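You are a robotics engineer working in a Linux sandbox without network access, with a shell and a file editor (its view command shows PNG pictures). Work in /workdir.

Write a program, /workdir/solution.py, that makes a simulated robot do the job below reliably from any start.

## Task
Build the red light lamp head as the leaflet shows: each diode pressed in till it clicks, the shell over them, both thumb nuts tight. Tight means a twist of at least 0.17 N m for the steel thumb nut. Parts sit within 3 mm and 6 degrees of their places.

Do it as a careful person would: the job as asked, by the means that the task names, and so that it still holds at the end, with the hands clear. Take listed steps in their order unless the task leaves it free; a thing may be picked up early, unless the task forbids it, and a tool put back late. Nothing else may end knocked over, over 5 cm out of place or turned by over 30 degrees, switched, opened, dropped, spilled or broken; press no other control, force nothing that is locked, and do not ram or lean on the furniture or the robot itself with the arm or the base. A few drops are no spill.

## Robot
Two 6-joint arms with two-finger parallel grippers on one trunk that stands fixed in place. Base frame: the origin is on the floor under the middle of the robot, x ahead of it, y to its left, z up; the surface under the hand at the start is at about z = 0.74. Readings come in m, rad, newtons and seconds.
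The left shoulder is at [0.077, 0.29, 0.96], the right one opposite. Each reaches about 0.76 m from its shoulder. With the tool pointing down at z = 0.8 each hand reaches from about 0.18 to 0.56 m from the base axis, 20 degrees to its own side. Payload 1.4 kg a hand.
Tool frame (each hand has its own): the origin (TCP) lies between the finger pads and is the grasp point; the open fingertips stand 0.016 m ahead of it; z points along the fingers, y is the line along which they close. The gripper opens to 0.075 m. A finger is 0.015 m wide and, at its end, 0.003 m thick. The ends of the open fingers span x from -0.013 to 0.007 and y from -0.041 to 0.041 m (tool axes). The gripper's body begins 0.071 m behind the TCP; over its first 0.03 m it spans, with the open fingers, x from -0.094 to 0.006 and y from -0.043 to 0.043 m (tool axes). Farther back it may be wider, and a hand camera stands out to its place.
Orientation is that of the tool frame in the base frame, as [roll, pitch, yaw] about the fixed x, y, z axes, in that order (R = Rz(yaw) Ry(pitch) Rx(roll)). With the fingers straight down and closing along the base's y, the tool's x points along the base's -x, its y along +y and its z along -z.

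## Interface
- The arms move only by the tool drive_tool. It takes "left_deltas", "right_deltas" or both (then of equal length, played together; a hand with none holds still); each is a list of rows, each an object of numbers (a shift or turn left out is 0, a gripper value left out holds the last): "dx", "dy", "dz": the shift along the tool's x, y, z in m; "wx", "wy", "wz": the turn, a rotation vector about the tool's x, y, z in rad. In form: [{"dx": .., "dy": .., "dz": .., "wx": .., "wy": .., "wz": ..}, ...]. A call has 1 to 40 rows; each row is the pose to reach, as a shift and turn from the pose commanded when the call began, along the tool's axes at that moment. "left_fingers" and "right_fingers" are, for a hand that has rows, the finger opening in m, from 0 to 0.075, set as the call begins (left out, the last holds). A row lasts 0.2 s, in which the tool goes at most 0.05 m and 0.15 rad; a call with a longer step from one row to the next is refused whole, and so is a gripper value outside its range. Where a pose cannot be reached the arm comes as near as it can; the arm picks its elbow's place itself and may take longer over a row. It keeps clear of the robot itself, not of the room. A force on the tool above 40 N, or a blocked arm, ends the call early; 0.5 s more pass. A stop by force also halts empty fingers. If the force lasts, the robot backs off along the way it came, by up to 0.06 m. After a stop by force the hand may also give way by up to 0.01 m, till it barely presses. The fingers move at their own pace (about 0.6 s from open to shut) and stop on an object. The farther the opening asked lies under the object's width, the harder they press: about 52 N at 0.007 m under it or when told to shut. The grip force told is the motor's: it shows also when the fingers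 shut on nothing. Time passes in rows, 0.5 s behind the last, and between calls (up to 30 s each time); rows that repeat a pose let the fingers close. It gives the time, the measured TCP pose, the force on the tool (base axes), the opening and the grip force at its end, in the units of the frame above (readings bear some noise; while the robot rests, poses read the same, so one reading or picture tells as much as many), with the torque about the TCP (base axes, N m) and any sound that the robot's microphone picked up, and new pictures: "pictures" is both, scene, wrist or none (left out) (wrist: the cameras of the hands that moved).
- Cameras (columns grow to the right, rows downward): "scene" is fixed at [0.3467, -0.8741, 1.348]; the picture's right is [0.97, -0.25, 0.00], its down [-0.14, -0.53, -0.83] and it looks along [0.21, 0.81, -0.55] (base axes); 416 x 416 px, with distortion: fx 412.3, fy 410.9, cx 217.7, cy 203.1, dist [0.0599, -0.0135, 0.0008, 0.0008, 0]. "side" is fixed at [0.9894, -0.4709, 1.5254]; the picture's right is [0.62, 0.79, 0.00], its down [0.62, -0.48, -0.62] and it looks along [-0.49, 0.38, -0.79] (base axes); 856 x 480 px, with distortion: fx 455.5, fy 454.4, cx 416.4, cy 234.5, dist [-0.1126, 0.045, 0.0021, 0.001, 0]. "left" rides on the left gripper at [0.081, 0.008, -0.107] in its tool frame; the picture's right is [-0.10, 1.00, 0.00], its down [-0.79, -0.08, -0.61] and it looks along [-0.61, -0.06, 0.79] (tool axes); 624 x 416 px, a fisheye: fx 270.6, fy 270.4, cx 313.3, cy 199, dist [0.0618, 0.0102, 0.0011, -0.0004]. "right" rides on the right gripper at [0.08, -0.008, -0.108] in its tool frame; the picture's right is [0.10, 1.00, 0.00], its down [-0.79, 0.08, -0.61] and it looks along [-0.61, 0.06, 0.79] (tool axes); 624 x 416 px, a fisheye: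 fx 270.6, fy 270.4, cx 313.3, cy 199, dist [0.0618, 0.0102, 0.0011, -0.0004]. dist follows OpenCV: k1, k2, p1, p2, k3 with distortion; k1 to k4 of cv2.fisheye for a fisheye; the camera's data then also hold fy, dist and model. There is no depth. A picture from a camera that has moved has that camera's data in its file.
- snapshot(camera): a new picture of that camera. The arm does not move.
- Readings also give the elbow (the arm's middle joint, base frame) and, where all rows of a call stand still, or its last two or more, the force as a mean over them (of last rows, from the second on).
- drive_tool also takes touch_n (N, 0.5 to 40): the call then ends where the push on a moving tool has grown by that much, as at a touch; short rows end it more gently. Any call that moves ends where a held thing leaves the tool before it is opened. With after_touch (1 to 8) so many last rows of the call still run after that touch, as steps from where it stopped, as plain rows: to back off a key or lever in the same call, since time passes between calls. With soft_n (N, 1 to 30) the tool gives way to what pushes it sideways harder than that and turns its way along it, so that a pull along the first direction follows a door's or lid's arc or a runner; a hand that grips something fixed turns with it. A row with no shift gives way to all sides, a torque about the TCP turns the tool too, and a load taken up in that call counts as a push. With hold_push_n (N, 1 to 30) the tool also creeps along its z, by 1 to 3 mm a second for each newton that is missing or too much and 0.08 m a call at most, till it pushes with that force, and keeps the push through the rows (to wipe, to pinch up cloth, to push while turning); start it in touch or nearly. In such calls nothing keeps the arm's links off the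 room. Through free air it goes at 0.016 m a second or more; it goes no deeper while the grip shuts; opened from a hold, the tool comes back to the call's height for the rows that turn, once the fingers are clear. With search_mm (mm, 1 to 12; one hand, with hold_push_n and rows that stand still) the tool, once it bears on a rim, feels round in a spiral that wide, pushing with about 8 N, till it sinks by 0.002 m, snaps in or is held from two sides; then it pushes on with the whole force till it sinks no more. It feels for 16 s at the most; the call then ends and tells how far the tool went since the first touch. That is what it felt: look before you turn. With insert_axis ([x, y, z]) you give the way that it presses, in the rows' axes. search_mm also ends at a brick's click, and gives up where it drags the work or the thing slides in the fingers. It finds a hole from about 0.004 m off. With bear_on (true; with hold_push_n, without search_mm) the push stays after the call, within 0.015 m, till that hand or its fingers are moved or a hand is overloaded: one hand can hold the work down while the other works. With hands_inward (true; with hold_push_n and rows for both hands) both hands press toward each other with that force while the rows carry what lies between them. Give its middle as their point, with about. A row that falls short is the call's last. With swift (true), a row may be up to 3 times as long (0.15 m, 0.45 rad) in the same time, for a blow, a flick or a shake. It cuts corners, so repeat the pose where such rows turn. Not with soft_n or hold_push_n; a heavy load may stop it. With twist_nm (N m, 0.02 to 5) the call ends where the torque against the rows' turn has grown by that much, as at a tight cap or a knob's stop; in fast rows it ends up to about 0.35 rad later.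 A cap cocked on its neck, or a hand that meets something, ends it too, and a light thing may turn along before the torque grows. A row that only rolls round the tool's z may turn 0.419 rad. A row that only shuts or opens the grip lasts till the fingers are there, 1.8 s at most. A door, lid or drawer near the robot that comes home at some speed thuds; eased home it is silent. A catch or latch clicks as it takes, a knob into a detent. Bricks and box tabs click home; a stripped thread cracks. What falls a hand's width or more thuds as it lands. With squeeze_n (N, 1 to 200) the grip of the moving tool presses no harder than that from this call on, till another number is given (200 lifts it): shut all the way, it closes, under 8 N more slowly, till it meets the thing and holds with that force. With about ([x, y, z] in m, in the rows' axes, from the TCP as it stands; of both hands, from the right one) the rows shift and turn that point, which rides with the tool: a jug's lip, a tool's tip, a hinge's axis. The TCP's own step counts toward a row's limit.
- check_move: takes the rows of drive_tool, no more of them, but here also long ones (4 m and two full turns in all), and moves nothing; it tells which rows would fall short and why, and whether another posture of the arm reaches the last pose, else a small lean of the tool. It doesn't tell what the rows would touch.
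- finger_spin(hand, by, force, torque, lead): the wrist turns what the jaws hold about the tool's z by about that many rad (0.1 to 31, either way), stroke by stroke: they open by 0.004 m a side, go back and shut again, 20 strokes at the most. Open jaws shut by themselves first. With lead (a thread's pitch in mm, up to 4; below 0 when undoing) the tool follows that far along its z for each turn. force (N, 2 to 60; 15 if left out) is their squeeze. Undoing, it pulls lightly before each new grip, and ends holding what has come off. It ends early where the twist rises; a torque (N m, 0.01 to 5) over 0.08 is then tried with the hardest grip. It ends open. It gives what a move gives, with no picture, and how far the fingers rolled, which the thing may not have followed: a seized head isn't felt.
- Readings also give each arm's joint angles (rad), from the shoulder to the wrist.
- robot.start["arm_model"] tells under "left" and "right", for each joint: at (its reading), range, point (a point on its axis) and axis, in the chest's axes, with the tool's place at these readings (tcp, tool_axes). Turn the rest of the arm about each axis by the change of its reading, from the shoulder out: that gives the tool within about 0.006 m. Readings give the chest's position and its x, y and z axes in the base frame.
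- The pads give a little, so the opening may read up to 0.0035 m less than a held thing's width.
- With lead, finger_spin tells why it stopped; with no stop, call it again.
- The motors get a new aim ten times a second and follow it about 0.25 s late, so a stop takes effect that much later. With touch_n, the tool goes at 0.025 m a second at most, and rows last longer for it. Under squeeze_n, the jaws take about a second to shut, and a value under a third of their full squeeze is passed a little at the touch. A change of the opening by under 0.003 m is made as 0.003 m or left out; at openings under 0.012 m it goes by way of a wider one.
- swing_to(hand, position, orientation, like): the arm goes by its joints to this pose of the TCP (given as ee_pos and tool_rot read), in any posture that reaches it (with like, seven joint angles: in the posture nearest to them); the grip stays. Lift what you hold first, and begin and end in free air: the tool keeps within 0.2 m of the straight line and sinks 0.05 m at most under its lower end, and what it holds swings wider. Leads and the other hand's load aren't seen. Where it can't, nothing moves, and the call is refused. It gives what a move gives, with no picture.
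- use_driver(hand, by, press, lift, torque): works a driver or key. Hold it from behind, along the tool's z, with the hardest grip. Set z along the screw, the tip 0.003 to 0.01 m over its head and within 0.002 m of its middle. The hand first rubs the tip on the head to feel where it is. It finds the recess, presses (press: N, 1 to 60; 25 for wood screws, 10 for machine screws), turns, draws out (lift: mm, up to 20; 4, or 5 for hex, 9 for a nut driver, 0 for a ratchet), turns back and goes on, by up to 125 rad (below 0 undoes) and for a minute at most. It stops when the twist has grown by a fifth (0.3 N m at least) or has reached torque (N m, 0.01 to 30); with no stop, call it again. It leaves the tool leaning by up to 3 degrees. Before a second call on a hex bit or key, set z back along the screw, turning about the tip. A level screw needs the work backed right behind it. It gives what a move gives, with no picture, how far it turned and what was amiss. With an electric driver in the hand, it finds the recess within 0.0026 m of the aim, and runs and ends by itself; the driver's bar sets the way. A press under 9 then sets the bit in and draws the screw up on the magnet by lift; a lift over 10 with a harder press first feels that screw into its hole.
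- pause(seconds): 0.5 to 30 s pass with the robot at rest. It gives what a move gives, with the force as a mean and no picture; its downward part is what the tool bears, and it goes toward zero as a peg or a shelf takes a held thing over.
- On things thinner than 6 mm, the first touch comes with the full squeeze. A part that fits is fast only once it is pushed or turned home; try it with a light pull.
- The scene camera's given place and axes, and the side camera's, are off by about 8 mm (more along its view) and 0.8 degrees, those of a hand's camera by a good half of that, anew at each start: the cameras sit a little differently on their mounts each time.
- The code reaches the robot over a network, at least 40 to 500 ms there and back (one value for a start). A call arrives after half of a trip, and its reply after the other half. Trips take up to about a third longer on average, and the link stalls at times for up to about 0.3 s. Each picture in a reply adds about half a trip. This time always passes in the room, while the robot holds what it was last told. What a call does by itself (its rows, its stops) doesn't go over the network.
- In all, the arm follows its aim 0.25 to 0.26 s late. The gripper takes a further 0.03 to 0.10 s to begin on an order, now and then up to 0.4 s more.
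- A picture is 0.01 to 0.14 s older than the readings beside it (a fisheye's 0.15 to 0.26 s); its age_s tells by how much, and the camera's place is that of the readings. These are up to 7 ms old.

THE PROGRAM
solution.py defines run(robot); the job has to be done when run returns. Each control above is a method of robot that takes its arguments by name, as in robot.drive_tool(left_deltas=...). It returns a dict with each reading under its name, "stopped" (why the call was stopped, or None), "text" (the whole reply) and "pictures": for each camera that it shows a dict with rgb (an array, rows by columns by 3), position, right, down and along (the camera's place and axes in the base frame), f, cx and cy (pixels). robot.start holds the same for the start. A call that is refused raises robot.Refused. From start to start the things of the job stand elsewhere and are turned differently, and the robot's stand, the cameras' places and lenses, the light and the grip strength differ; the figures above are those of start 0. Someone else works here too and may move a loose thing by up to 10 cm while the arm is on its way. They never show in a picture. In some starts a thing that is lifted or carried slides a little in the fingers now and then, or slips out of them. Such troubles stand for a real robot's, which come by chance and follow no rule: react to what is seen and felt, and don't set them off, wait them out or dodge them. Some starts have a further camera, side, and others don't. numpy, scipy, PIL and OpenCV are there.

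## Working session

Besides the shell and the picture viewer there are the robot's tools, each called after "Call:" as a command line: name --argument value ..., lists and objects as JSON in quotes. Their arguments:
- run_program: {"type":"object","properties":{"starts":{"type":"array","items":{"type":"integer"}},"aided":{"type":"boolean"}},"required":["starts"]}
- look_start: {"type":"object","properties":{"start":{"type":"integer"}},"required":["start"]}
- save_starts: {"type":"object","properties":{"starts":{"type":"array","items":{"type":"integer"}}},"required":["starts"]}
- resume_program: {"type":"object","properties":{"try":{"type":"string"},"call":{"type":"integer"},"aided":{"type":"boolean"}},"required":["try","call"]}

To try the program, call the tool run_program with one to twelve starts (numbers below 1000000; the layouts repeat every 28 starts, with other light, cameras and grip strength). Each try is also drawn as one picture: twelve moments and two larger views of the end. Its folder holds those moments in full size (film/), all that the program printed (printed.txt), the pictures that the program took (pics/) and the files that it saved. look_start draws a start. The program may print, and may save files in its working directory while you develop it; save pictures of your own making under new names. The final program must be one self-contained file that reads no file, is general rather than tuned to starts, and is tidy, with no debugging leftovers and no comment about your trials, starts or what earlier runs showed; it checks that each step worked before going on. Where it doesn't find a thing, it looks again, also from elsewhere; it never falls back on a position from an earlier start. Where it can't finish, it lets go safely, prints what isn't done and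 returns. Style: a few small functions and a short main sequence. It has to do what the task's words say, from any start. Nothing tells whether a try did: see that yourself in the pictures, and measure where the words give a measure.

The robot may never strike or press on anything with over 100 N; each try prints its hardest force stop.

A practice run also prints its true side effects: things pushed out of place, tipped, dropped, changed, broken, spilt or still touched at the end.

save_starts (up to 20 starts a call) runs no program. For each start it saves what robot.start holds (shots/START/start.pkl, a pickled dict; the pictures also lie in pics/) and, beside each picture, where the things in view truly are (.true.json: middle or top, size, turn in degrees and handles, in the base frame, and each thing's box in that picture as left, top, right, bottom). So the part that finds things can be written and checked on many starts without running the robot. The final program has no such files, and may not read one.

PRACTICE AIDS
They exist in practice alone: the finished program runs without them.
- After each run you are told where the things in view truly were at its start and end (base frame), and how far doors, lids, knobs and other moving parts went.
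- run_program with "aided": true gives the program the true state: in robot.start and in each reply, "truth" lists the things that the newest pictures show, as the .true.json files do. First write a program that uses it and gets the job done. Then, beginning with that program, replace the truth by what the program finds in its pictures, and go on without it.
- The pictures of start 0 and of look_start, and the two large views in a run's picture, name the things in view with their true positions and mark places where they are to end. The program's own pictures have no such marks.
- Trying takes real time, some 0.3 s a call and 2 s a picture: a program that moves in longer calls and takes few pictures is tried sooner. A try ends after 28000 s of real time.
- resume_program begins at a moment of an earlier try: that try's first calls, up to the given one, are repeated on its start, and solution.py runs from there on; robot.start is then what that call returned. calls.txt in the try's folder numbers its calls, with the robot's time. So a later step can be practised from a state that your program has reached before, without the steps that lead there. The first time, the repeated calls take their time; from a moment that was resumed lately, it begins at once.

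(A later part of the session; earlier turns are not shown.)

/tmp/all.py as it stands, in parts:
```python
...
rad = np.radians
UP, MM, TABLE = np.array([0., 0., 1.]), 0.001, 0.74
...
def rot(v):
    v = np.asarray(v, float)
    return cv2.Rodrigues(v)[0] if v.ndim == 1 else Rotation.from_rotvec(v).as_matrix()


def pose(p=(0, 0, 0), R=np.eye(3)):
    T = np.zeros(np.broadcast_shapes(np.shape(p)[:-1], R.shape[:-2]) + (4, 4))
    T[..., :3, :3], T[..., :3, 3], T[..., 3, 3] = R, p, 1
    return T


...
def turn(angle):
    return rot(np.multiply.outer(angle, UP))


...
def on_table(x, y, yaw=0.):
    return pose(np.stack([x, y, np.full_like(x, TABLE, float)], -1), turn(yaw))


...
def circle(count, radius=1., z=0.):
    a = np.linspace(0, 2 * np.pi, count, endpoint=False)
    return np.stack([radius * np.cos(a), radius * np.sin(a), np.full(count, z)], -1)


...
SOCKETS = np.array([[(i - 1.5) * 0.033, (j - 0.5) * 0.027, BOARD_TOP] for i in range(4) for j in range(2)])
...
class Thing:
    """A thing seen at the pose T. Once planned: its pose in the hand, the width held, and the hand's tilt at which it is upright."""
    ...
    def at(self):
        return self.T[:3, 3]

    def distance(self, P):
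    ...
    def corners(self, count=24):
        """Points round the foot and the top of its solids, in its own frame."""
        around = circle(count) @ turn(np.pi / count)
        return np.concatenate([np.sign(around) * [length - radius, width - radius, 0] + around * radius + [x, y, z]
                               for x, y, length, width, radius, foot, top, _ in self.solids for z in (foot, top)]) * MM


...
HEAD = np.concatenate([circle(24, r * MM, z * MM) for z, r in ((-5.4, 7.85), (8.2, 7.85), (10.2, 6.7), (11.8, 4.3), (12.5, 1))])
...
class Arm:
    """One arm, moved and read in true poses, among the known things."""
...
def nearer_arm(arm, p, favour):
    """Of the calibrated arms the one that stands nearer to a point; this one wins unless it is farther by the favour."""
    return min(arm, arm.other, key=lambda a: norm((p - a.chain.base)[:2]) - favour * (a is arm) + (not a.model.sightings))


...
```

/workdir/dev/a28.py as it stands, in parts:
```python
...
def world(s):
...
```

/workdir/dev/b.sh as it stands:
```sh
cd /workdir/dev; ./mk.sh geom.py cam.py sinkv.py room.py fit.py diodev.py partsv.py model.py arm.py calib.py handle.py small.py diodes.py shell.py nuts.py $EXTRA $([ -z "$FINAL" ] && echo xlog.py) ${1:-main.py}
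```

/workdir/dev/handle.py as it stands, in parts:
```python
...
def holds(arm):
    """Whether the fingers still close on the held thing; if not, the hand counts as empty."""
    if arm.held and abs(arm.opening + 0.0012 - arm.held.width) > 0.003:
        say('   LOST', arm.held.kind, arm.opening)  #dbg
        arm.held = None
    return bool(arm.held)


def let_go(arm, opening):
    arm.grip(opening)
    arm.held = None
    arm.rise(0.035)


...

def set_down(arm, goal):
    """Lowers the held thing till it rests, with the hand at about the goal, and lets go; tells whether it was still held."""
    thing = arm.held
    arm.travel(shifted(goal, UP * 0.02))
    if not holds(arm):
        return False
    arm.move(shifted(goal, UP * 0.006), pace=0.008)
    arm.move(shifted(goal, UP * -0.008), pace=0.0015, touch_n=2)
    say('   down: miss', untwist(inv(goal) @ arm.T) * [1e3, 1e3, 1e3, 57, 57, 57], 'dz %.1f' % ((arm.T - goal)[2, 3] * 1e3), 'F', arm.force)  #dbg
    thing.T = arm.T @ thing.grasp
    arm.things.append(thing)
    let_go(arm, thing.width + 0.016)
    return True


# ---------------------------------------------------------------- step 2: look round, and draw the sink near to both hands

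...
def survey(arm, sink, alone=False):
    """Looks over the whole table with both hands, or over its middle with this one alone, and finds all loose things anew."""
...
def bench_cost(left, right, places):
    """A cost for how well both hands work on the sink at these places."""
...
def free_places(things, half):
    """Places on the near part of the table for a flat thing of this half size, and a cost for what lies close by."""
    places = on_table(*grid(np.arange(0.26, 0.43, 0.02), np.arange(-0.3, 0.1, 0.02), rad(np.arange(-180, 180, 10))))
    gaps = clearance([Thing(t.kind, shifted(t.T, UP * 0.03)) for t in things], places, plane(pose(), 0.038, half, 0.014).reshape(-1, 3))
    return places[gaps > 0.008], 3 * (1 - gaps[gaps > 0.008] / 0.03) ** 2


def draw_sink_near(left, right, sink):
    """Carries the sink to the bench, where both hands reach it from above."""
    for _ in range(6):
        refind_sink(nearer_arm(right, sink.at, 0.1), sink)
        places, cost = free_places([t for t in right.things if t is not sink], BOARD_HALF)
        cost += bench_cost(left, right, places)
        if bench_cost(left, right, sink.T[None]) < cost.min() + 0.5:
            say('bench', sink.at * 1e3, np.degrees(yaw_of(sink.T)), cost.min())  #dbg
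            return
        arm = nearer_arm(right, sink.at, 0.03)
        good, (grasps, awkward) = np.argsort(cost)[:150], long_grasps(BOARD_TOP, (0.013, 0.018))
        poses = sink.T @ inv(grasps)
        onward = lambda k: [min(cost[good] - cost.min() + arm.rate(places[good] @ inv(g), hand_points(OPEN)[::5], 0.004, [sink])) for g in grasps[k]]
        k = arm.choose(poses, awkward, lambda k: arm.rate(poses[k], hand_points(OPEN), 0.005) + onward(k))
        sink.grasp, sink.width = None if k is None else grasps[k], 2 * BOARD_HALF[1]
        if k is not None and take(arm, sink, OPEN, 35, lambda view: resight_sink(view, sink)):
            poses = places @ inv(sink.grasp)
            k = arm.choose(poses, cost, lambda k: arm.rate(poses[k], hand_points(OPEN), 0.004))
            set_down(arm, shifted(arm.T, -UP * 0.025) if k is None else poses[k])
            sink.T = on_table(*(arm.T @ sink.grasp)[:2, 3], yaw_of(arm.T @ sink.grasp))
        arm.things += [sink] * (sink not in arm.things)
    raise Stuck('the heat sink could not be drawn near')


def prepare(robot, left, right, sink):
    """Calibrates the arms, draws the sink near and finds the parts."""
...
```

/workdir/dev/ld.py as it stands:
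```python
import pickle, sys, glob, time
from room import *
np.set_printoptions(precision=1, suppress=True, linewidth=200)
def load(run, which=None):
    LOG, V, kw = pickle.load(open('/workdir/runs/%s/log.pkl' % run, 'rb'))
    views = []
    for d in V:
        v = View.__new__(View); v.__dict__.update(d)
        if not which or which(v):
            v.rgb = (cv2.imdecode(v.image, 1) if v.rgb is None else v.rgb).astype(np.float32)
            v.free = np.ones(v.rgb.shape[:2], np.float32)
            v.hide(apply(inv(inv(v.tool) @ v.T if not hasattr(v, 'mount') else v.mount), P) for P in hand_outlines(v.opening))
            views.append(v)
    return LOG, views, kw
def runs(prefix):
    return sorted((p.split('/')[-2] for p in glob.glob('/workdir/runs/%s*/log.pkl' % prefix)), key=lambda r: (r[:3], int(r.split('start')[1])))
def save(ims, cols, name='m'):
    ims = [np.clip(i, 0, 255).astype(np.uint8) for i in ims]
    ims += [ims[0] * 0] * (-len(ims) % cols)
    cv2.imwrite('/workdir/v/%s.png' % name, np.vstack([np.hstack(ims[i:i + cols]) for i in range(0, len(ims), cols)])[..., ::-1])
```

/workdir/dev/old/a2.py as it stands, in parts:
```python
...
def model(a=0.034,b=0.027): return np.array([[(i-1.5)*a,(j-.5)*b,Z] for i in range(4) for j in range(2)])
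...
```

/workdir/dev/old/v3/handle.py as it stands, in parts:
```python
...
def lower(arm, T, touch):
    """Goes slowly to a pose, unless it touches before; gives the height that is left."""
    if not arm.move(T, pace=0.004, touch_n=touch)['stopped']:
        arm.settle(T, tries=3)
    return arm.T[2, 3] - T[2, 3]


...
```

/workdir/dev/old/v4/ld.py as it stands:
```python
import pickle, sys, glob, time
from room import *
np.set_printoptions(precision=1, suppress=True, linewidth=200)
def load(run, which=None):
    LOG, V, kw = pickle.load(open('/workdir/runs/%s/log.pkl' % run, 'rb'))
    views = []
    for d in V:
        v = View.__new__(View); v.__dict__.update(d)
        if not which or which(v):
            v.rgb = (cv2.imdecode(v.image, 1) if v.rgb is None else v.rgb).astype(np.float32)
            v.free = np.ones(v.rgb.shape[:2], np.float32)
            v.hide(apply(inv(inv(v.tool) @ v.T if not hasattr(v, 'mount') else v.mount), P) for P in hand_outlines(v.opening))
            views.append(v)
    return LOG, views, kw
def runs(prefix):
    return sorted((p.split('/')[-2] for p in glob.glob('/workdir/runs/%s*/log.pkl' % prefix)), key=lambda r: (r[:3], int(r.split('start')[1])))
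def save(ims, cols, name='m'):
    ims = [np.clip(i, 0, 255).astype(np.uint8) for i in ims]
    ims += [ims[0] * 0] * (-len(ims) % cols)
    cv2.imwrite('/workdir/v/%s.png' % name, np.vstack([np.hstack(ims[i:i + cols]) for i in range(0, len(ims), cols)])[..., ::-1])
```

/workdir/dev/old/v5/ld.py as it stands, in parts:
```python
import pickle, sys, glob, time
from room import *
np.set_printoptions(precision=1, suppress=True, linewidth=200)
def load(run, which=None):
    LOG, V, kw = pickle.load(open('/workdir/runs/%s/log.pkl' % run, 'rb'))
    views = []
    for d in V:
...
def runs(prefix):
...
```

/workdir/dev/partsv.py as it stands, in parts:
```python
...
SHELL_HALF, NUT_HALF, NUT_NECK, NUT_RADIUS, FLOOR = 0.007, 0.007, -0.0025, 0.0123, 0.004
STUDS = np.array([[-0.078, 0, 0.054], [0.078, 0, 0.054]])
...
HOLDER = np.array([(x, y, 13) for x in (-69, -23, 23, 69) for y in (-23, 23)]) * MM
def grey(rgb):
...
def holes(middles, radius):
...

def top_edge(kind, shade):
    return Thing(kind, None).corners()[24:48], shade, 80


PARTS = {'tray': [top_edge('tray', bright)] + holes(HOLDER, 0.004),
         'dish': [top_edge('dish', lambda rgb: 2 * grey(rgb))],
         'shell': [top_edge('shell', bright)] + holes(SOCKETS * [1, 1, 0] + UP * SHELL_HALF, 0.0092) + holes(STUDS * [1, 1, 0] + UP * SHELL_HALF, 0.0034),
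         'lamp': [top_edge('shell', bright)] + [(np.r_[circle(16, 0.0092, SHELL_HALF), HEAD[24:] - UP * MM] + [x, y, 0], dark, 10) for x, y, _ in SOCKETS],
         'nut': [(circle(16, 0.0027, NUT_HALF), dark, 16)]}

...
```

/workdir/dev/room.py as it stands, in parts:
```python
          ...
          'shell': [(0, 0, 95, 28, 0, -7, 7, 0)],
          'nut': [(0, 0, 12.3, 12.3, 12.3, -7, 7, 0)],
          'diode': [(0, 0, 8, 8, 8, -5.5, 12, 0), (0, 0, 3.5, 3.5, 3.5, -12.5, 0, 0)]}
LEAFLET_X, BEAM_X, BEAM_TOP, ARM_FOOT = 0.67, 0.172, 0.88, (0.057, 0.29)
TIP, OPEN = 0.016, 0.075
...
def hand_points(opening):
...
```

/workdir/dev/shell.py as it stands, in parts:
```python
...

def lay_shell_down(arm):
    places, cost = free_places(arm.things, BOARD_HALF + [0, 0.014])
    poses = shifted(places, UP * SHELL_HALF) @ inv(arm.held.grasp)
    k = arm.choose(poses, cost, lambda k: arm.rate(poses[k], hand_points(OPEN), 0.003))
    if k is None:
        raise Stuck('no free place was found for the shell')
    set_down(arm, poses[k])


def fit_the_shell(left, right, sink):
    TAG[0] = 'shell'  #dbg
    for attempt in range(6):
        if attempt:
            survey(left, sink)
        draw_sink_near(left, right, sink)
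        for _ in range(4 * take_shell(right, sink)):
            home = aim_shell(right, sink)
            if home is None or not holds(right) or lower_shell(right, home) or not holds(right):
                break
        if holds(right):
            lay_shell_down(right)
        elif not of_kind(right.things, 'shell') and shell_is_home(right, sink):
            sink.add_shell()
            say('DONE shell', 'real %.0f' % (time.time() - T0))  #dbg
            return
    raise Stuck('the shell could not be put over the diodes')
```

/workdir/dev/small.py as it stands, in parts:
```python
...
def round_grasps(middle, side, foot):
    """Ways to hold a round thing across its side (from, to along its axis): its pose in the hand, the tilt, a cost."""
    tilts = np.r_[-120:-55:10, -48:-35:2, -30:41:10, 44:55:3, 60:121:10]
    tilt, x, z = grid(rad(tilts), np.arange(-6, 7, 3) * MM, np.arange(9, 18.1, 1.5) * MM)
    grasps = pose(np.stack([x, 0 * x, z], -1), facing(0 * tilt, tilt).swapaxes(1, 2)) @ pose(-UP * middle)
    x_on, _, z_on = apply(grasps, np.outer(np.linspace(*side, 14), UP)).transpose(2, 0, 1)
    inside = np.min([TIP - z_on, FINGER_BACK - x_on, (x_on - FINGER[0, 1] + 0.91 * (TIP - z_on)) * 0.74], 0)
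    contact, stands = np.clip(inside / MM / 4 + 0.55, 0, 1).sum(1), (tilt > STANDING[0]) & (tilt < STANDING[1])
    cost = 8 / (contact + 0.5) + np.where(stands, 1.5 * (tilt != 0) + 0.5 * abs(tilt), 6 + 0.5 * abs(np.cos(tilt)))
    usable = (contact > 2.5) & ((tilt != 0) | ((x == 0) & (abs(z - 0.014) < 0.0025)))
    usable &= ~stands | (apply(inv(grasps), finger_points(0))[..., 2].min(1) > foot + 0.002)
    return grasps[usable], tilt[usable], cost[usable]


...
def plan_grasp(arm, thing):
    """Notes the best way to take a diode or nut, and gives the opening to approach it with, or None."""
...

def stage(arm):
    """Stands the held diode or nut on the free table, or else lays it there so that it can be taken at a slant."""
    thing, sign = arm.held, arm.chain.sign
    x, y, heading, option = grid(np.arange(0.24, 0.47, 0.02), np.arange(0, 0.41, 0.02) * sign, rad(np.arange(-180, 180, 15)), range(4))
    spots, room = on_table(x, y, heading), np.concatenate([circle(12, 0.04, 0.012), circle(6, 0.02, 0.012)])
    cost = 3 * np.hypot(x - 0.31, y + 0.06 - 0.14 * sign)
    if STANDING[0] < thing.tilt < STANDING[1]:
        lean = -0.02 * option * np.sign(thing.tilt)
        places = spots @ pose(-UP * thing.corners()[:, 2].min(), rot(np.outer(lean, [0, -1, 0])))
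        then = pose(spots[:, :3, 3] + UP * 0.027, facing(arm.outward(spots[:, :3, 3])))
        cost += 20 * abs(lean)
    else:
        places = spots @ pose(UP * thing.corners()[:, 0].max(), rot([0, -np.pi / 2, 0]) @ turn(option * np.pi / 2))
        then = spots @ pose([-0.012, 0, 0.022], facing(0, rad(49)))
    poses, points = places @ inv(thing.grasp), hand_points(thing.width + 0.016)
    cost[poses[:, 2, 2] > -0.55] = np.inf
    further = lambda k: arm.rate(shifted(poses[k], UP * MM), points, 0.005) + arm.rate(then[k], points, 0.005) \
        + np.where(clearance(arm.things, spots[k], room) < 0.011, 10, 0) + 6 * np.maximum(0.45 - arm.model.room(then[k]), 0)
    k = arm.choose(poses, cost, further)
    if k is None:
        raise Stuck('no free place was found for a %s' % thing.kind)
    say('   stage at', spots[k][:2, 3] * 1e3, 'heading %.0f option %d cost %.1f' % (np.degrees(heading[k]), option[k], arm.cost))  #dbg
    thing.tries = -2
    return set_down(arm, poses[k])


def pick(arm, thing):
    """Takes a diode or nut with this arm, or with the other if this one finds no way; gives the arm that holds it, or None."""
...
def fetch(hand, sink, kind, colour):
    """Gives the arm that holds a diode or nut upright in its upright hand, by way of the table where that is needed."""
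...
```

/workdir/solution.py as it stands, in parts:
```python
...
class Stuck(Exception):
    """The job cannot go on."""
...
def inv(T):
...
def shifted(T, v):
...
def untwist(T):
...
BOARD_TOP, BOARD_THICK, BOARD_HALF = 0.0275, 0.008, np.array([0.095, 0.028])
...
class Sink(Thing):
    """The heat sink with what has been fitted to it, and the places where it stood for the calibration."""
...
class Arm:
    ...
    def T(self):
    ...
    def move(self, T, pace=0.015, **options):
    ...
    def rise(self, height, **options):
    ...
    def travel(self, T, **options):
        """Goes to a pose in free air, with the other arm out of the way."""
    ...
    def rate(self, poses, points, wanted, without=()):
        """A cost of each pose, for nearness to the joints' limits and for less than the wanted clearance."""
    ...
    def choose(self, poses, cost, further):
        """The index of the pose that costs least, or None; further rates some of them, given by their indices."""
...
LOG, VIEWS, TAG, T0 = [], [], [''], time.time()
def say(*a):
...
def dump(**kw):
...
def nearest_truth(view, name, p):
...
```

```bash
cd /workdir/dev && python3 - <<'E'
s=open('partsv.py').read()
s=s.replace("""def top_edge(kind, shade):
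    return Thing(kind, None).corners()[24:48], shade, 80


PARTS = {'tray': [top_edge('tray', bright)] + holes(HOLDER, 0.004),
         'dish': [top_edge('dish', lambda rgb: 2 * grey(rgb))],
         'shell': [top_edge('shell', bright)] + holes(SOCKETS * [1, 1, 0] + UP * SHELL_HALF, 0.0092) + holes(STUDS * [1, 1, 0] + UP * SHELL_HALF, 0.0034),
         'lamp': [top_edge('shell', bright)] + [(np.r_[circle(16, 0.0092, SHELL_HALF), HEAD[24:] - UP * MM] + [x, y, 0], dark, 10) for x, y, _ in SOCKETS],
""","""def top_edge(kind, shade, count=80):
    return Thing(kind, None).corners()[24:48], shade, count


SHELL_EDGES = [top_edge('shell', bright, 40), (Thing('shell', None).corners(), bright, 40)]
PARTS = {'tray': [top_edge('tray', bright)] + holes(HOLDER, 0.004),
         'dish': [top_edge('dish', lambda rgb: 2 * grey(rgb))],
         'shell': [top_edge('shell', bright)] + holes(SOCKETS * [1, 1, 0] + UP * SHELL_HALF, 0.0092) + holes(STUDS * [1, 1, 0] + UP * SHELL_HALF, 0.0034),
         'lamp': SHELL_EDGES + [(np.r_[circle(16, 0.0092, SHELL_HALF), HEAD[24:] - UP * MM] + [x, y, 0], dark, 16) for x, y, _ in SOCKETS],
""")
open('partsv.py','w').write(s)
s=open('small.py').read()
s=s.replace("tilts = np.r_[-120:-55:10, -48:-35:2, -30:41:10, 44:55:3, 60:121:10]","tilts = np.r_[-130:-55:10, -48:-35:2, -30:41:10, 44:55:3, 60:121:10, 140]")
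open('small.py','w').write(s)
E
cat > a42.py <<'E'
from a28 import *
import builtins, small
builtins.say=print
small.set_down=lambda arm,goal: print('   put', goal[:3,3]*1e3, 'tilt %.0f'%np.degrees(np.arcsin(-goal[2,0])))
np.random.seed(1)
for s in (0,5,9):
    things=world(s); sink=things[0]; left,right=Arm(R,'left',things),Arm(R,'right',things); left.other,right.other=right,left
    for a in (left,right): a.model.sightings=[1]
    sink.T=on_table(.3,-.04,rad(60)); things[:]=things[:3]
    for p in ((.3,-.2),(.42,-.2),(.25,-.3),(.36,.12)):
      for name,Rn,z in (('flip',rot([np.pi,0,0]),.007),('rim',turn(np.random.uniform(0,7))@rot([0,np.pi/2,0]),.0123),('44',turn(np.random.uniform(0,7))@rot([0,rad(46),0]),.0106)):
        t=Thing('nut',pose([*p,TABLE+z],Rn),'steel')
        if min(x.distance(t.at[None])[0] for x in things)<.015: continue
        print(s,p,name)
        arm=nearer_arm(right,t.at,.12)
        if plan_grasp(arm,t):
            arm.held=t
            try: stage(arm)
            except Stuck as e: print('   STUCK')
            arm.held=None
        else: print('   NONE')
E
python3 a42.py
```

```text
0 (0.3, -0.2) flip
   plan right lean -130 at [ 3.  0. 14.] w 0.0246 0.014 tilt 50 roll -0 cost 7.1 of 7.4
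   stage at [ 340. -200.] heading 75 option 0 cost 1.3
   put [ 343. -189.  761.] tilt -40
0 (0.3, -0.2) rim
   plan right lean 50 at [ 3.  0. 15.] w 0.0246 0.014 tilt -40 roll 0 cost 2.6 of 3.1
   stage at [ 320. -200.] heading 75 option 0 cost 0.3
   put [ 318. -209.  759.] tilt 50
0 (0.3, -0.2) 44
   plan right lean 10 at [-3.  0. 14.] w 0.0246 0.014 tilt -36 roll 0 cost 2.2 of 2.3
   stage at [ 320. -200.] heading -60 option 0 cost 0.4
   put [ 317. -195.  760.] tilt 10
0 (0.42, -0.2) flip
   plan right lean -130 at [ 3.  0. 14.] w 0.0246 0.014 tilt 50 roll -0 cost 7.1 of 7.4
   stage at [ 340. -200.] heading 75 option 0 cost 1.3
   put [ 343. -189.  761.] tilt -40
0 (0.42, -0.2) rim
   plan right lean -38 at [ 0.  0. 14.] w 0.0246 0.014 tilt 52 roll 0 cost 2.4 of 2.7
   stage at [ 320. -200.] heading -60 option 0 cost 0.7
   put [ 324. -207.  758.] tilt -38
0 (0.42, -0.2) 44
   plan right lean 0 at [ 0.  0. 12.] w 0.0246 0.014 tilt 46 roll 0 cost 0.6 of 0.8
   stage at [ 320. -200.] heading 30 option 1 cost 0.3
   put [ 320. -200.  759.] tilt -0
0 (0.25, -0.3) flip
   plan right lean -130 at [ 3.  0. 14.] w 0.0246 0.014 tilt 50 roll -0 cost 7.1 of 8.2
   stage at [ 340. -220.] heading 75 option 0 cost 1.3
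   put [ 343. -209.  761.] tilt -40
0 (0.25, -0.3) rim
   plan right lean 50 at [ 3.  0. 15.] w 0.0246 0.014 tilt -40 roll 0 cost 2.6 of 2.8
   stage at [ 320. -180.] heading -45 option 0 cost 0.2
   put [ 313. -173.  759.] tilt 50
0 (0.25, -0.3) 44
   plan right lean 10 at [ 0.  0. 14.] w 0.0246 0.014 tilt -36 roll 0 cost 2.2 of 2.3
   stage at [ 320. -200.] heading -45 option 0 cost 0.2
   put [ 318. -198.  760.] tilt 10
0 (0.36, 0.12) flip
   plan left lean -130 at [ 3.  0. 14.] w 0.0246 0.014 tilt 50 roll -0 cost 7.1 of 7.3
   stage at [360. 140.] heading 45 option 0 cost 1.4
   put [368. 148. 761.] tilt -40
0 (0.36, 0.12) rim
   plan left lean -40 at [ 0.  0. 14.] w 0.0246 0.014 tilt 50 roll 0 cost 2.4 of 2.7
   stage at [300. 100.] heading 15 option 2 cost 1.5
   put [308. 102. 758.] tilt -38
0 (0.36, 0.12) 44
   plan left lean 40 at [ 3.  0. 14.] w 0.0246 0.014 tilt -6 roll 0 cost 2.4 of 2.6
   stage at [300. 100.] heading -75 option 0 cost 0.5
   put [298. 106. 759.] tilt 40
5 (0.3, -0.2) flip
   plan right lean -130 at [ 3.  0. 14.] w 0.0246 0.014 tilt 50 roll -0 cost 7.1 of 7.4
   stage at [ 340. -220.] heading 75 option 0 cost 1.3
   put [ 343. -209.  761.] tilt -40
5 (0.3, -0.2) rim
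   plan right lean -90 at [-3.  0. 10.] w 0.0246 0.014 tilt 0 roll 0 cost 6.6 of 6.7
   stage at [ 320. -180.] heading 90 option 0 cost 0.3
   put [ 320. -183.  763.] tilt 0
5 (0.3, -0.2) 44
   plan right lean 10 at [-3.  0. 14.] w 0.0246 0.014 tilt -36 roll 0 cost 2.2 of 2.3
   stage at [ 300. -200.] heading -45 option 0 cost 0.4
   put [ 296. -196.  760.] tilt 10
5 (0.42, -0.2) flip
   plan right lean -130 at [ 3.  0. 14.] w 0.0246 0.014 tilt 50 roll -0 cost 7.1 of 7.4
   stage at [ 340. -200.] heading 75 option 0 cost 1.3
   put [ 343. -189.  761.] tilt -40
5 (0.42, -0.2) rim
   plan right lean 90 at [3. 0. 9.] w 0.0246 0.014 tilt -0 roll 0 cost 6.6 of 6.7
   stage at [ 320. -200.] heading 90 option 2 cost 0.3
   put [ 320. -203.  761.] tilt -0
5 (0.42, -0.2) 44
   plan right lean -10 at [ 0.  0. 12.] w 0.0246 0.014 tilt 36 roll 0 cost 2.1 of 2.3
   stage at [ 300. -200.] heading 0 option 0 cost 0.6
   put [ 302. -200.  759.] tilt -10
5 (0.25, -0.3) flip
   plan right lean -130 at [ 3.  0. 14.] w 0.0246 0.014 tilt 50 roll -0 cost 7.1 of 8.2
   stage at [ 320. -240.] heading 75 option 0 cost 1.3
   put [ 323. -229.  761.] tilt -40
5 (0.25, -0.3) rim
   plan right lean -100 at [ 0.  0. 12.] w 0.0246 0.014 tilt -10 roll 0 cost 6.7 of 6.8
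   stage at [ 320. -220.] heading 75 option 0 cost 0.2
   put [ 321. -218.  764.] tilt -10
5 (0.25, -0.3) 44
   plan right lean -38 at [ 0.  0. 14.] w 0.0246 0.014 tilt 8 roll 0 cost 2.4 of 2.6
   stage at [ 320. -200.] heading -60 option 0 cost 0.7
   put [ 324. -207.  758.] tilt -38
5 (0.36, 0.12) flip
   plan left lean -130 at [ 3.  0. 14.] w 0.0246 0.014 tilt 50 roll -0 cost 7.1 of 7.3
   stage at [340. 160.] heading 45 option 0 cost 1.5
   put [348. 168. 761.] tilt -40
5 (0.36, 0.12) rim
   plan left lean 90 at [ 3.  0. 12.] w 0.0246 0.014 tilt -0 roll 0 cost 6.6 of 6.7
   stage at [260.  60.] heading -120 option 2 cost 0.3
   put [262.  63. 764.] tilt -0
5 (0.36, 0.12) 44
   plan left lean 40 at [ 3.  0. 14.] w 0.0246 0.014 tilt -6 roll 0 cost 2.4 of 2.6
   stage at [320. 120.] heading 45 option 0 cost 0.5
   put [315. 115. 759.] tilt 40
9 (0.3, -0.2) flip
   plan right lean -130 at [ 3.  0. 14.] w 0.0246 0.014 tilt 50 roll -0 cost 7.1 of 7.4
   stage at [ 340. -220.] heading 75 option 0 cost 1.3
   put [ 343. -209.  761.] tilt -40
9 (0.3, -0.2) rim
   plan right lean 50 at [ 3.  0. 15.] w 0.0246 0.014 tilt -40 roll 0 cost 2.6 of 3.1
   stage at [ 300. -200.] heading 75 option 0 cost 0.3
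   put [ 298. -209.  759.] tilt 50
9 (0.3, -0.2) 44
   plan right lean 0 at [ 0.  0. 12.] w 0.0246 0.014 tilt 46 roll 0 cost 0.6 of 0.8
   stage at [ 320. -200.] heading -15 option 2 cost 0.3
   put [ 320. -200.  759.] tilt -0
9 (0.42, -0.2) flip
   plan right lean -130 at [ 3.  0. 14.] w 0.0246 0.014 tilt 50 roll -0 cost 7.1 of 7.4
   stage at [ 340. -220.] heading 75 option 0 cost 1.3
   put [ 343. -209.  761.] tilt -40
9 (0.42, -0.2) rim
   plan right lean 50 at [ 3.  0. 15.] w 0.0246 0.014 tilt -40 roll 0 cost 2.6 of 2.8
   stage at [ 320. -180.] heading -45 option 0 cost 0.3
   put [ 313. -173.  759.] tilt 50
9 (0.42, -0.2) 44
   plan right lean 30 at [ 3.  0. 14.] w 0.0246 0.014 tilt -16 roll 0 cost 2.3 of 2.5
   stage at [ 320. -200.] heading -60 option 0 cost 0.3
   put [ 318. -196.  760.] tilt 30
9 (0.25, -0.3) flip
   plan right lean -130 at [ 3.  0. 14.] w 0.0246 0.014 tilt 50 roll -0 cost 7.1 of 8.2
   stage at [ 340. -200.] heading 75 option 0 cost 1.3
   put [ 343. -189.  761.] tilt -40
9 (0.25, -0.3) rim
   plan right lean 50 at [ 3.  0. 15.] w 0.0246 0.014 tilt -40 roll 0 cost 2.6 of 2.7
   stage at [ 320. -180.] heading -45 option 0 cost 0.3
   put [ 313. -173.  759.] tilt 50
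9 (0.25, -0.3) 44
   plan right lean -40 at [ 3.  0. 18.] w 0.0246 0.008 tilt -3 roll 31 cost 4.2 of 5.0
   stage at [ 300. -220.] heading -75 option 2 cost 1.0
   put [ 303. -233.  759.] tilt -38
9 (0.36, 0.12) flip
   plan left lean -130 at [ 3.  0. 14.] w 0.0246 0.014 tilt 50 roll -0 cost 7.1 of 7.3
   stage at [340. 180.] heading 45 option 0 cost 1.5
   put [348. 188. 761.] tilt -40
9 (0.36, 0.12) rim
   plan left lean 90 at [ 3.  0. 12.] w 0.0246 0.014 tilt -0 roll 0 cost 6.6 of 6.6
   stage at [320. 120.] heading -105 option 2 cost 0.3
   put [321. 123. 764.] tilt -0
9 (0.36, 0.12) 44
   plan left lean 0 at [ 0.  0. 14.] w 0.0246 0.014 tilt 46 roll 0 cost 0.6 of 0.8
   stage at [300. 100.] heading -15 option 2 cost 0.2
   put [300. 100. 760.] tilt -0
```

```bash
cd /workdir/runs && grep -h "down: miss" 03[456]*/notes.txt | sed 's/.*dz \([-0-9.]*\).*/\1/' | sort -n | awk '{a[NR]=$1} END{print NR, a[1],a[2],a[3],a[int(NR/2)],a[NR-5],a[NR-4],a[NR-3],a[NR-2],a[NR-1],a[NR]}'; grep -h "down: miss" 037*/notes.txt | sed 's/.*dz \([-0-9.]*\).*/\1/' | tr '\n' ' '
```

```text
274 -4.3 -2.6 -2.6 -0.2 3.1 3.9 4.0 4.8 6.1 19.6
-0.5 0.4 -0.8 13.0 0.0 0.4 -0.7 13.4 -0.7 -1.1 0.4 11.8 1.4 -0.9 -0.0 12.3 1.9 -0.8 -1.1 
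```

```bash
cd /workdir/runs && grep -n -B6 -A6 "dz 19.6\|dz 6.1" 03[456]*/notes.txt | cut -c1-260
```

```text
036_start41/notes.txt-3-dish 0.54 0.78 [ 542.4 -422.7]
036_start41/notes.txt-4-shell 0.81 [ 540.3 -395.7  751. ] [-0.1 -0.2 57. ]
036_start41/notes.txt-5-nut 0.52 0.98 [ 474.3 -330.2  747. ]
036_start41/notes.txt-6-nut 0.29 0.43 [574.  75. 747.]
036_start41/notes.txt-7-survey t=67 [('b', 520, 21, 756, 0.94), ('r', 569, 82, 746, 0.92), ('b', 611, -27, 757, 1.02), ('r', 612, 20, 757, 1.02), ('r', 443, 9, 753, 0.87), ('b', 443, -56, 753, 0.87), ('r', 444, 76, 745, 0.95), ('b', 510, 79, 745, 0.95)]
036_start41/notes.txt-8-   take: seen shift [0.  0.  0.1] miss [ 0.4 -0.3  0.5 -0.1  0.1  0.2] F [-1.4  0.4 -0.1]
036_start41/notes.txt:9:   down: miss [-2.5  1.1 -6.1 -0.2 -0.3  0.2] dz 6.1 F [-2.1 -0.5 -0.7]
036_start41/notes.txt-10-bench [298.9 -37.3 740. ] 59.87964872805259 0.3432519484202073
036_start41/notes.txt-11-cal t=127 [(430, 5, 5, 0.88), (269, 9, 9, 0.71)] [303.1 -39.5] 59.601825839743825
036_start41/notes.txt-12-tray 0.91 0.61 [543.   -7.1]
036_start41/notes.txt-13-dish 0.89 0.79 [ 542.8 -428.8]
036_start41/notes.txt-14-shell 0.86 [ 541.1 -400.4  752.5] [-0.3  0.5 57. ]
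036_start41/notes.txt-15-nut 0.48 0.79 [ 475.7 -334.5  747. ]
--
036_start52/notes.txt-76-   no plan right
036_start52/notes.txt-77-   nudged [ 1.  -0.1 -0. ] [-9.5  2.1  1.9] tilt 0 [-2.4  0.3  3.5]
036_start52/notes.txt-78-d7 t=618 v100 red [411.4  47.9 751.7] tilt 89 az -1 m 0.85 tries 0 ('true', [-0.6, 0.9, -0.3], 90)
036_start52/notes.txt-79-   plan left lean 180 at [ 2.  0. 13.] w 0.025 0.008 tilt 46 roll 1 cost 9.6 of 10.8
036_start52/notes.txt-80-   take: seen shift [ 0.3 -0.2  0.2] miss [-0.3 -0.4 -0.2 -0.1  0.2  0.1] F [-1.2  0.5 -0.4]
036_start52/notes.txt-81-   stage at [280. 100.] heading -105 option 3 cost 0.4
036_start52/notes.txt:82:   down: miss [  8.3  -2.1 -19.6   0.9   2.4  -0.2] dz 19.6 F [ 0.3 -1.3  1.8]
036_start52/notes.txt-83-   not found [270.9 100.1 767.7]
036_start52/notes.txt-84-tray 0.90 0.60 [495.2 102. ]
036_start52/notes.txt-85-dish 0.91 0.82 [ 500.2 -319.3]
036_start52/notes.txt-86-shell 0.75 [ 500.9 -291.6  751.4] [-0.3  0.1 57. ]
036_start52/notes.txt-87-nut 0.51 0.81 [ 417.6 -360.1  751. ]
036_start52/notes.txt-88-nut 0.45 0.84 [ 570.1 -363.7  751. ]
```

```bash
cd /workdir/dev && cat > a43.py <<'E'
from ld import *
for r,t0,t1 in (('036_start52',618,660),('036_start41',85,110)):
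    LOG,V,kw=load(r,lambda v:False)
    for l in LOG:
        if t0<l['clock']<t1: print(l['side'],'%.1f'%l['clock'],l['T'][:3,3]*1e3,'aim',l['aim'][:3,3]*1e3,'F',l['force'],'op %.1f'%(l['opening']*1e3),np.degrees(l['q']))
E
python3 a43.py; grep -n "drive_tool" ../runs/036_start52/calls.txt | awk -F'[ :]+' '1' | sed -n 1,2p | cut -c1-200; sed -n 88,96p ../runs/036_start52/notes.txt | cut -c1-250
```

```text
left 625.3 [410.6  55.  790.1] aim [447.8  46.9 814.4] F [ 1.2 -0.9 -0.7] op 32.6 [ 25.1  33.9 113.5   7.4  49.8 -55.9]
left 626.5 [411.6  55.2 781.1] aim [409.8  49.5 791.6] F [ 0.2 -1.   0.2] op 32.6 [ 25.   35.3 113.8   5.5  49.8 -55.9]
left 628.2 [411.7  55.4 763.3] aim [410.1  49.3 781.7] F [-0.3 -1.   0.3] op 32.6 [ 25.   38.2 114.4   2.   49.8 -55.8]
left 629.0 [411.2  55.6 762.7] aim [410.   49.1 763.6] F [-1.2  0.5 -0.4] op 32.6 [ 25.   38.3 114.3   2.3  49.7 -56. ]
left 630.4 [411.8  55.4 762.7] aim [410.   49.2 763.1] F [-0.4  0.   2.2] op 24.1 [ 25.   38.3 114.2   2.2  49.8 -55.9]
left 632.0 [411.7  55.  791.1] aim [410.   49.2 763.1] F [ 0.9  0.  -0.2] op 24.1 [ 25.   33.9 113.3   7.7  49.8 -55.9]
left 635.8 [282.3  97.3 784.9] aim [410.1  49.1 793. ] F [-0.5 -0.2 10.2] op 24.1 [ 39.8  28.5 116.3  33.5  90.   26.4]
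left 637.0 [277.4  99.1 779. ] aim [281.   91.5 782.5] F [ 3.7 -0.4 34.9] op 24.1 [ 39.8  29.7 116.4  33.5  89.3  26.3]
left 638.0 [273.6  99.5 780.8] aim [280.9  91.9 767.5] F [ 0.3 -1.3  1.8] op 24.1 [ 39.8  29.7 116.2  34.7  88.6  26.3]
left 639.4 [276.   97.9 779.3] aim [272.7  92.6 781. ] F [-0.5  0.5  0. ] op 41.1 [ 39.7  29.9 116.2  33.8  88.6  26.4]
left 641.2 [276.1  97.4 813. ] aim [272.7  92.6 781. ] F [-0.5 -0.6 -1.3] op 41.1 [ 39.7  25.2 113.9  40.8  88.6  26.2]
left 643.7 [322.1 114.7 794.3] aim [273.3  92.1 815.3] F [-0.3  0.5  0.3] op 75.1 [ 29.7  26.9 116.3  34.7  90.8  62.2]
left 648.9 [277.1  99.3 801.5] aim [321.4 109.1 793.5] F [-0.7 -0.8 -0.9] op 75.1 [ 40.6  14.6 131.4  23.7  70.9 -64.3]
left 654.6 [447.7 126.2 889.6] aim [274.3  92.9 803.4] F [ 0.1 -0.5 -0.6] op 75.1 [19.  39.5 72.1 67.3 89.3 66.5]
left 657.1 [257.2 145.2 900.8] aim [448.7 122.9 888.7] F [ 0.6 -0.6  0. ] op 75.1 [ 36.5  -2.6 124.3  50.9  98.6  54.8]
right 85.7 [ 479.7 -198.3  771.4] aim [ 483.5 -190.5  787.6] F [ 0.  -0.4  0.5] op 75.1 [ 15.   56.8  68.5  53.5  89.2 -10.2]
right 86.5 [ 479.6 -198.2  769.9] aim [ 483.7 -191.1  769.9] F [-2.8 -0.4 -0.3] op 75.1 [ 15.   57.   68.5  53.4  89.1 -10.2]
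right 87.3 [ 479.8 -198.1  770.1] aim [ 483.9 -190.8  769.5] F [-1.4  0.4 -0.1] op 75.1 [ 15.   57.   68.4  53.5  89.1 -10.2]
right 89.4 [ 480.4 -197.8  770.1] aim [ 484.1 -190.5  769.8] F [-2.1 -0.2  0.8] op 55.9 [ 15.   57.   68.3  53.4  89.  -10.3]
right 91.0 [ 481.3 -197.4  795.3] aim [ 484.1 -190.5  769.8] F [ 0.2  0.2 -5.6] op 55.9 [ 15.   54.8  66.4  57.4  89.  -10.5]
right 93.9 [298.7 -39.3 789.3] aim [ 484.3 -190.6  798.6] F [-0.7 -1.7 -3.7] op 55.9 [48.6 38.2 97.9 42.  88.5 -6.8]
right 95.2 [299.6 -38.2 776.3] aim [299.5 -30.9 791.1] F [-0.7  0.6 -2.5] op 55.9 [48.7 40.1 98.1 40.  88.8 -6.5]
right 96.3 [300.1 -37.7 776.1] aim [299.8 -31.  777.2] F [-2.1 -0.5 -0.7] op 55.9 [48.7 40.3 97.8 40.1 88.8 -6.5]
right 97.7 [298.9 -40.1 775.3] aim [300.2 -28.4 777.2] F [ 1.2  0.9 -0.5] op 71.8 [48.7 40.1 98.5 39.8 89.  -6.5]
right 99.6 [298.2 -40.4 808.3] aim [300.2 -28.4 777.2] F [-0.4  0.7  0. ] op 71.8 [48.7 36.1 96.7 45.6 89.  -6.6]
right 101.1 [296.1  12.2 825.6] aim [299.8 -29.2 811.6] F [-1.  -1.9  0. ] op 74.7 [52.3 43.6 79.3 56.7 89.1  8.9]
right 103.0 [340.9 -38.6 822.3] aim [295.8  22.1 828. ] F [0.8 1.4 0. ] op 74.7 [ 42.9  31.4 100.   35.7  89.5   5.2]
right 108.2 [304.   69.3 871.7] aim [344.1 -28.7 825.6] F [-0.4 -1.1 -0.6] op 74.7 [  63.7   49.5   58.9   81.5   94.2 -103.3]
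1:1 2.8 s drive_tool
2:2 6.2 s drive_tool
nut 0.45 0.84 [ 570.1 -363.7  751. ]
survey t=696 [('r', 367, 110, 747, 1.0), ('b', 265, 109, 747, 0.97), ('b', 449, 191, 747, 0.95), ('b', 566, 79, 757, 0.98), ('b', 501, 48, 754, 0.87)]
d7 t=720 v118 red [366.1 110.3 748.1] tilt 90 az 127 m 0.96 tries 0 ('true', [0.1, 1.3, 0.1], 90)
   plan left lean -38 at [ 1.2  0.  17.4] w 0.016 0.014 tilt 52 roll -1 cost 3.0 of 3.1
   take: seen shift [ 0.3 -0.5  0.7] miss [ 0.3 -0.4  0.4  0.1  0.  -0.2] F [0.5 0.6 0. ]
   stage at [320. 160.] heading -135 option 0 cost 0.4
   down: miss [ 0.5 -0.1 -0.2  0.   0.1 -0. ] dz 0.5 F [-0.3  0.  -0.7]
d7 t=751 v121 red [320.7 159.9 753. ] tilt 0 az 0 m 0.99 tries -2 ('true', [-0.3, 1.9, -0.0], 0)
   plan left lean 0 at [ 0.  0. 15.] w 0.016 0.014 tilt -0 roll 0 cost 0.8 of 0.9
```

```bash
cd /workdir/runs && sed -n 12,20p 036_start52/notes.txt | cut -c1-420; grep -n "^d[0-9] \|stage at\|DONE" 036_start52/notes.txt | head -34 | cut -c1-150
```

```text
dish 0.90 0.77 [ 500.  -318.9]
shell 0.76 [ 501.2 -291.5  751.3] [-0.2  0.2 57. ]
nut 0.50 0.88 [ 418.3 -361.4  751. ]
nut 0.43 0.62 [ 569.2 -365.4  751. ]
survey t=235 [('r', 536, 188, 746, 1.02), ('b', 565, 79, 757, 0.99), ('b', 448, 191, 747, 0.97), ('r', 565, 124, 757, 1.02), ('b', 500, 48, 755, 0.91), ('r', 489, 155, 751, 0.91), ('b', 435, 48, 755, 0.87), ('r', 405, 47, 751, 0.86)]
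d0 t=263 v54 red [405.6  48.7 751.2] tilt 89 az -5 m 0.80 tries 0 ('true', [-0.4, 2.7, -0.8], 90)
   no plan left
   no plan right
d0 t=279 v57 red [563.9 124.6 757.9] tilt 0 az 0 m 0.95 tries 0 ('true', [-0.1, 1.6, -1.1], 0)
17:d0 t=263 v54 red [405.6  48.7 751.2] tilt 89 az -5 m 0.80 tries 0 ('true', [-0.4, 2.7, -0.8], 90)
20:d0 t=279 v57 red [563.9 124.6 757.9] tilt 0 az 0 m 0.95 tries 0 ('true', [-0.1, 1.6, -1.1], 0)
23:   stage at [320. 120.] heading -105 option 0 cost 0.3
25:d0 t=307 v60 red [320.6 121.2 752.3] tilt 0 az 0 m 0.98 tries -2 ('true', [-0.4, 1.2, -0.7], 0)
31:DONE 0 real 321
32:d3 t=348 v66 red [488.1 154.8 752.1] tilt 95 az 180 m 0.84 tries 0 ('true', [0.1, 1.8, 0.1], 90)
35:   stage at [320. 120.] heading -90 option 3 cost 0.3
37:d3 t=375 v69 red [322.4 119.7 747.5] tilt 90 az 89 m 0.94 tries -2 ('true', [-0.6, 0.7, -0.5], 90)
40:   stage at [300. 120.] heading 60 option 0 cost 0.4
42:d3 t=404 v72 red [300.4 119.  752.7] tilt 0 az 0 m 0.98 tries -2 ('true', [-0.6, 2.0, -0.3], 0)
48:DONE 3 real 409
49:d4 t=441 v78 red [535.6 188.1 746.8] tilt 90 az -13 m 0.94 tries 0 ('true', [-0.4, 2.1, -1.2], 90)
52:   stage at [340. 180.] heading 45 option 2 cost 1.5
54:d4 t=473 v81 red [340.6 182.1 748.1] tilt 90 az -134 m 0.94 tries -2 ('true', [-0.4, 2.1, 0.1], 90)
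57:   stage at [280. 100.] heading 75 option 0 cost 0.4
59:d4 t=501 v84 red [280.2  99.4 752.5] tilt 0 az 0 m 0.98 tries -2 ('true', [-0.8, 0.4, -0.5], 0)
65:DONE 4 real 498
66:d7 t=539 v90 red [404.9  47.1 751.7] tilt 91 az -6 m 0.76 tries 1 ('true', [-1.1, 1.1, -0.3], 90)
69:d7 t=551 v93 black [434.3  47.8 755.1] tilt 38 az 89 m 0.75 tries 0 ('true', [-0.7, 0.8, -0.9], 35)
72:   stage at [280. 100.] heading -105 option 3 cost 0.2
74:d7 t=592 v97 red [405.1  48.1 751.9] tilt 91 az -5 m 0.89 tries 0 ('true', [-0.9, 2.1, -0.1], 90)
78:d7 t=618 v100 red [411.4  47.9 751.7] tilt 89 az -1 m 0.85 tries 0 ('true', [-0.6, 0.9, -0.3], 90)
81:   stage at [280. 100.] heading -105 option 3 cost 0.4
90:d7 t=720 v118 red [366.1 110.3 748.1] tilt 90 az 127 m 0.96 tries 0 ('true', [0.1, 1.3, 0.1], 90)
93:   stage at [320. 160.] heading -135 option 0 cost 0.4
95:d7 t=751 v121 red [320.7 159.9 753. ] tilt 0 az 0 m 0.99 tries -2 ('true', [-0.3, 1.9, -0.0], 0)
103:DONE 7 real 842
104:d1 t=801 v126 black [264.7 108.9 748.6] tilt 90 az 159 m 1.05 tries 0 ('true', [-0.3, 0.9, 0.6], 90)
107:   stage at [280. 100.] heading -105 option 0 cost 0.3
109:d1 t=832 v129 black [279.9  99.3 748.4] tilt 90 az 75 m 0.86 tries -2 ('true', [-1.1, 0.3, 0.4], 90)
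112:   stage at [320. 140.] heading -135 option 0 cost 0.4
114:d1 t=863 v132 black [320.3 139.2 752.7] tilt 0 az 0 m 0.91 tries -2 ('true', [-0.7, 1.2, -0.3], 0)
120:DONE 1 real 941
121:d2 t=904 v138 black [498.9  47.8 755.1] tilt 36 az 91 m 0.67 tries 0 ('true', [-1.1, 0.8, -0.9], 34)
```

```bash
cd /workdir/dev && mkdir -p old/v9 && cp *.py old/v9/ && python3 - <<'E'
s=open('handle.py').read()
a=s.index('def set_down(arm, goal):'); b=s.index('# ---------------------------------------------------------------- step 2')
s=s[:a]+'''def lower(arm, goal):
    """Lowers the held thing till it rests; tells whether the hand got down to the goal."""
    arm.move(shifted(goal, UP * 0.006), pace=0.005, touch_n=6)
    for touch, above in ((2, 0.0035), (5, 0.008)):
        arm.move(shifted(goal, UP * -0.008), pace=0.0015, touch_n=touch)
        say('   down: miss', untwist(inv(goal) @ arm.T) * [1e3, 1e3, 1e3, 57, 57, 57], 'dz %.1f' % ((arm.T - goal)[2, 3] * 1e3), 'F', arm.force)  #dbg
        if arm.T[2, 3] - goal[2, 3] < above:
            return True
    return False


def set_down(arm, find_goal):
    """Sets the held thing down, with the hand at the pose that find_goal gives; tells whether it was still held."""
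    thing = arm.held
    for tries_left in (2, 1, 0):
        goal = find_goal(arm)
        arm.travel(shifted(goal, UP * 0.02))
        if not holds(arm):
            return False
        if lower(arm, goal) or not tries_left:
            break
        say('   blocked')  #dbg
        arm.things.append(Thing('obstacle', on_table(*(goal @ thing.grasp)[:2, 3])))
        arm.rise(0.03)
    thing.T = arm.T @ thing.grasp
    arm.things.append(thing)
    let_go(arm, thing.width + 0.016)
    return True


'''+s[b:]
s=s.replace('''def draw_sink_near(left, right, sink):''','''def laying_pose(arm, half, rating=lambda places: 0):
    """The hand's pose for laying the held sink or shell at a free place that rates well."""
    places, cost = free_places(arm.things, half)
    poses = shifted(places, -UP * arm.held.corners()[:, 2].min()) @ inv(arm.held.grasp)
    k = arm.choose(poses, cost + rating(places), lambda k: arm.rate(poses[k], hand_points(OPEN), 0.003))
    if k is None:
        raise Stuck('no free place was found for the %s' % arm.held.kind)
    return poses[k]


def draw_sink_near(left, right, sink):''')
s=s.replace('''            poses = places @ inv(sink.grasp)
            k = arm.choose(poses, cost, lambda k: arm.rate(poses[k], hand_points(OPEN), 0.004))
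            set_down(arm, shifted(arm.T, -UP * 0.025) if k is None else poses[k])
''','''            set_down(arm, lambda arm: laying_pose(arm, BOARD_HALF, lambda places: bench_cost(left, right, places)))
''')
open('handle.py','w').write(s)
s=open('shell.py').read()
a=s.index('def lay_shell_down'); b=s.index('def fit_the_shell')
s=s[:a]+s[b:]
s=s.replace("lay_shell_down(right)","set_down(right, lambda arm: laying_pose(arm, BOARD_HALF + [0, 0.014]))")
open('shell.py','w').write(s)
s=open('small.py').read()
s=s.replace('''def stage(arm):
    """Stands the held diode or nut on the free table, or else lays it there so that it can be taken at a slant."""''','''def staging_pose(arm):
    """The hand's pose for standing the held diode or nut on the free table, or else for laying it there to be taken at a slant."""''')
s=s.replace("np.concatenate([circle(12, 0.04, 0.012), circle(6, 0.02, 0.012)])","np.r_[circle(12, 0.04, 0.012), circle(6, 0.02, 0.012), circle(1, 0, 0.012)]")
s=s.replace('''    thing.tries = -2
    return set_down(arm, poses[k])
''','''    return poses[k]


def stage(arm):
    """Puts the held diode or nut on the table as the next to be taken; tells whether it was still held."""
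    arm.held.tries = -2
    return set_down(arm, staging_pose)
''')
open('small.py','w').write(s)
s=open('room.py').read()
s=s.replace("""          'nut': [(0, 0, 12.3, 12.3, 12.3, -7, 7, 0)],
""","""          'nut': [(0, 0, 12.3, 12.3, 12.3, -7, 7, 0)],
          'obstacle': [(0, 0, 20, 20, 20, 0, 20, 0)],
""")
open('room.py','w').write(s)
E
cat > x6.py <<'E'
from nuts import *

def truth_nut(view, p):
    return nearest_truth(view, 'nut', p)

def run(robot):
    global align
    np.random.seed(int(abs(robot.start['left_ft_force'][0]) * 100))
    sink = Sink(); things = [sink]
    left, right = Arm(robot, 'left', things), Arm(robot, 'right', things)
    left.other, right.other = right, left
    POSES = []
    try:
        prepare(robot, left, right, sink)
        TAG[0] = 'x'
        arm = fetch(right, sink, 'nut', 'steel'); nut = arm.held; stage(arm)
        real = align
        align = lambda view, parts, T, *a: (1, T)
        nut.T = pose(nut.at + UP * 0.002, rot([np.pi, 0, 0]))
        for step in range(3):
            TAG[0] = 'x%d' % step
            n = len(VIEWS)
            if step:
                for _ in range(2): arm.survey(nut.at + circle(5, 0.012), 3, 0.15)
                TAG[0] = 's%d' % step
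                keep = list(things); survey(right, sink); things[:] = keep
            POSES.append((n, len(VIEWS), nut.T.copy())); say(step, nut.T[:3, 3] * 1e3, nut.T[:3, 2] * 100, truth_nut(VIEWS[n] if step else VIEWS[-1], nut.at))
            if step == 2: break
            nut.tries = 0
            holder = pick(arm, nut)
            if not holder: break
            stage(holder)
    except Stuck as e:
        print(e)
    finally:
        dump(S=sink.T, models=(left.model.x, right.model.x), poses=POSES, things=[(t.kind, t.T, t.colour) for t in things])
E
./b.sh && python3 mock.py 2>&1 | tail -5; ./b.sh x6.py; wc -l ../solution.py
```

```text
built 1923
time 1308.5999999999924 calls 564 cpu 26.106550693511963 pictures 136
built 1926
1926 ../solution.py
```

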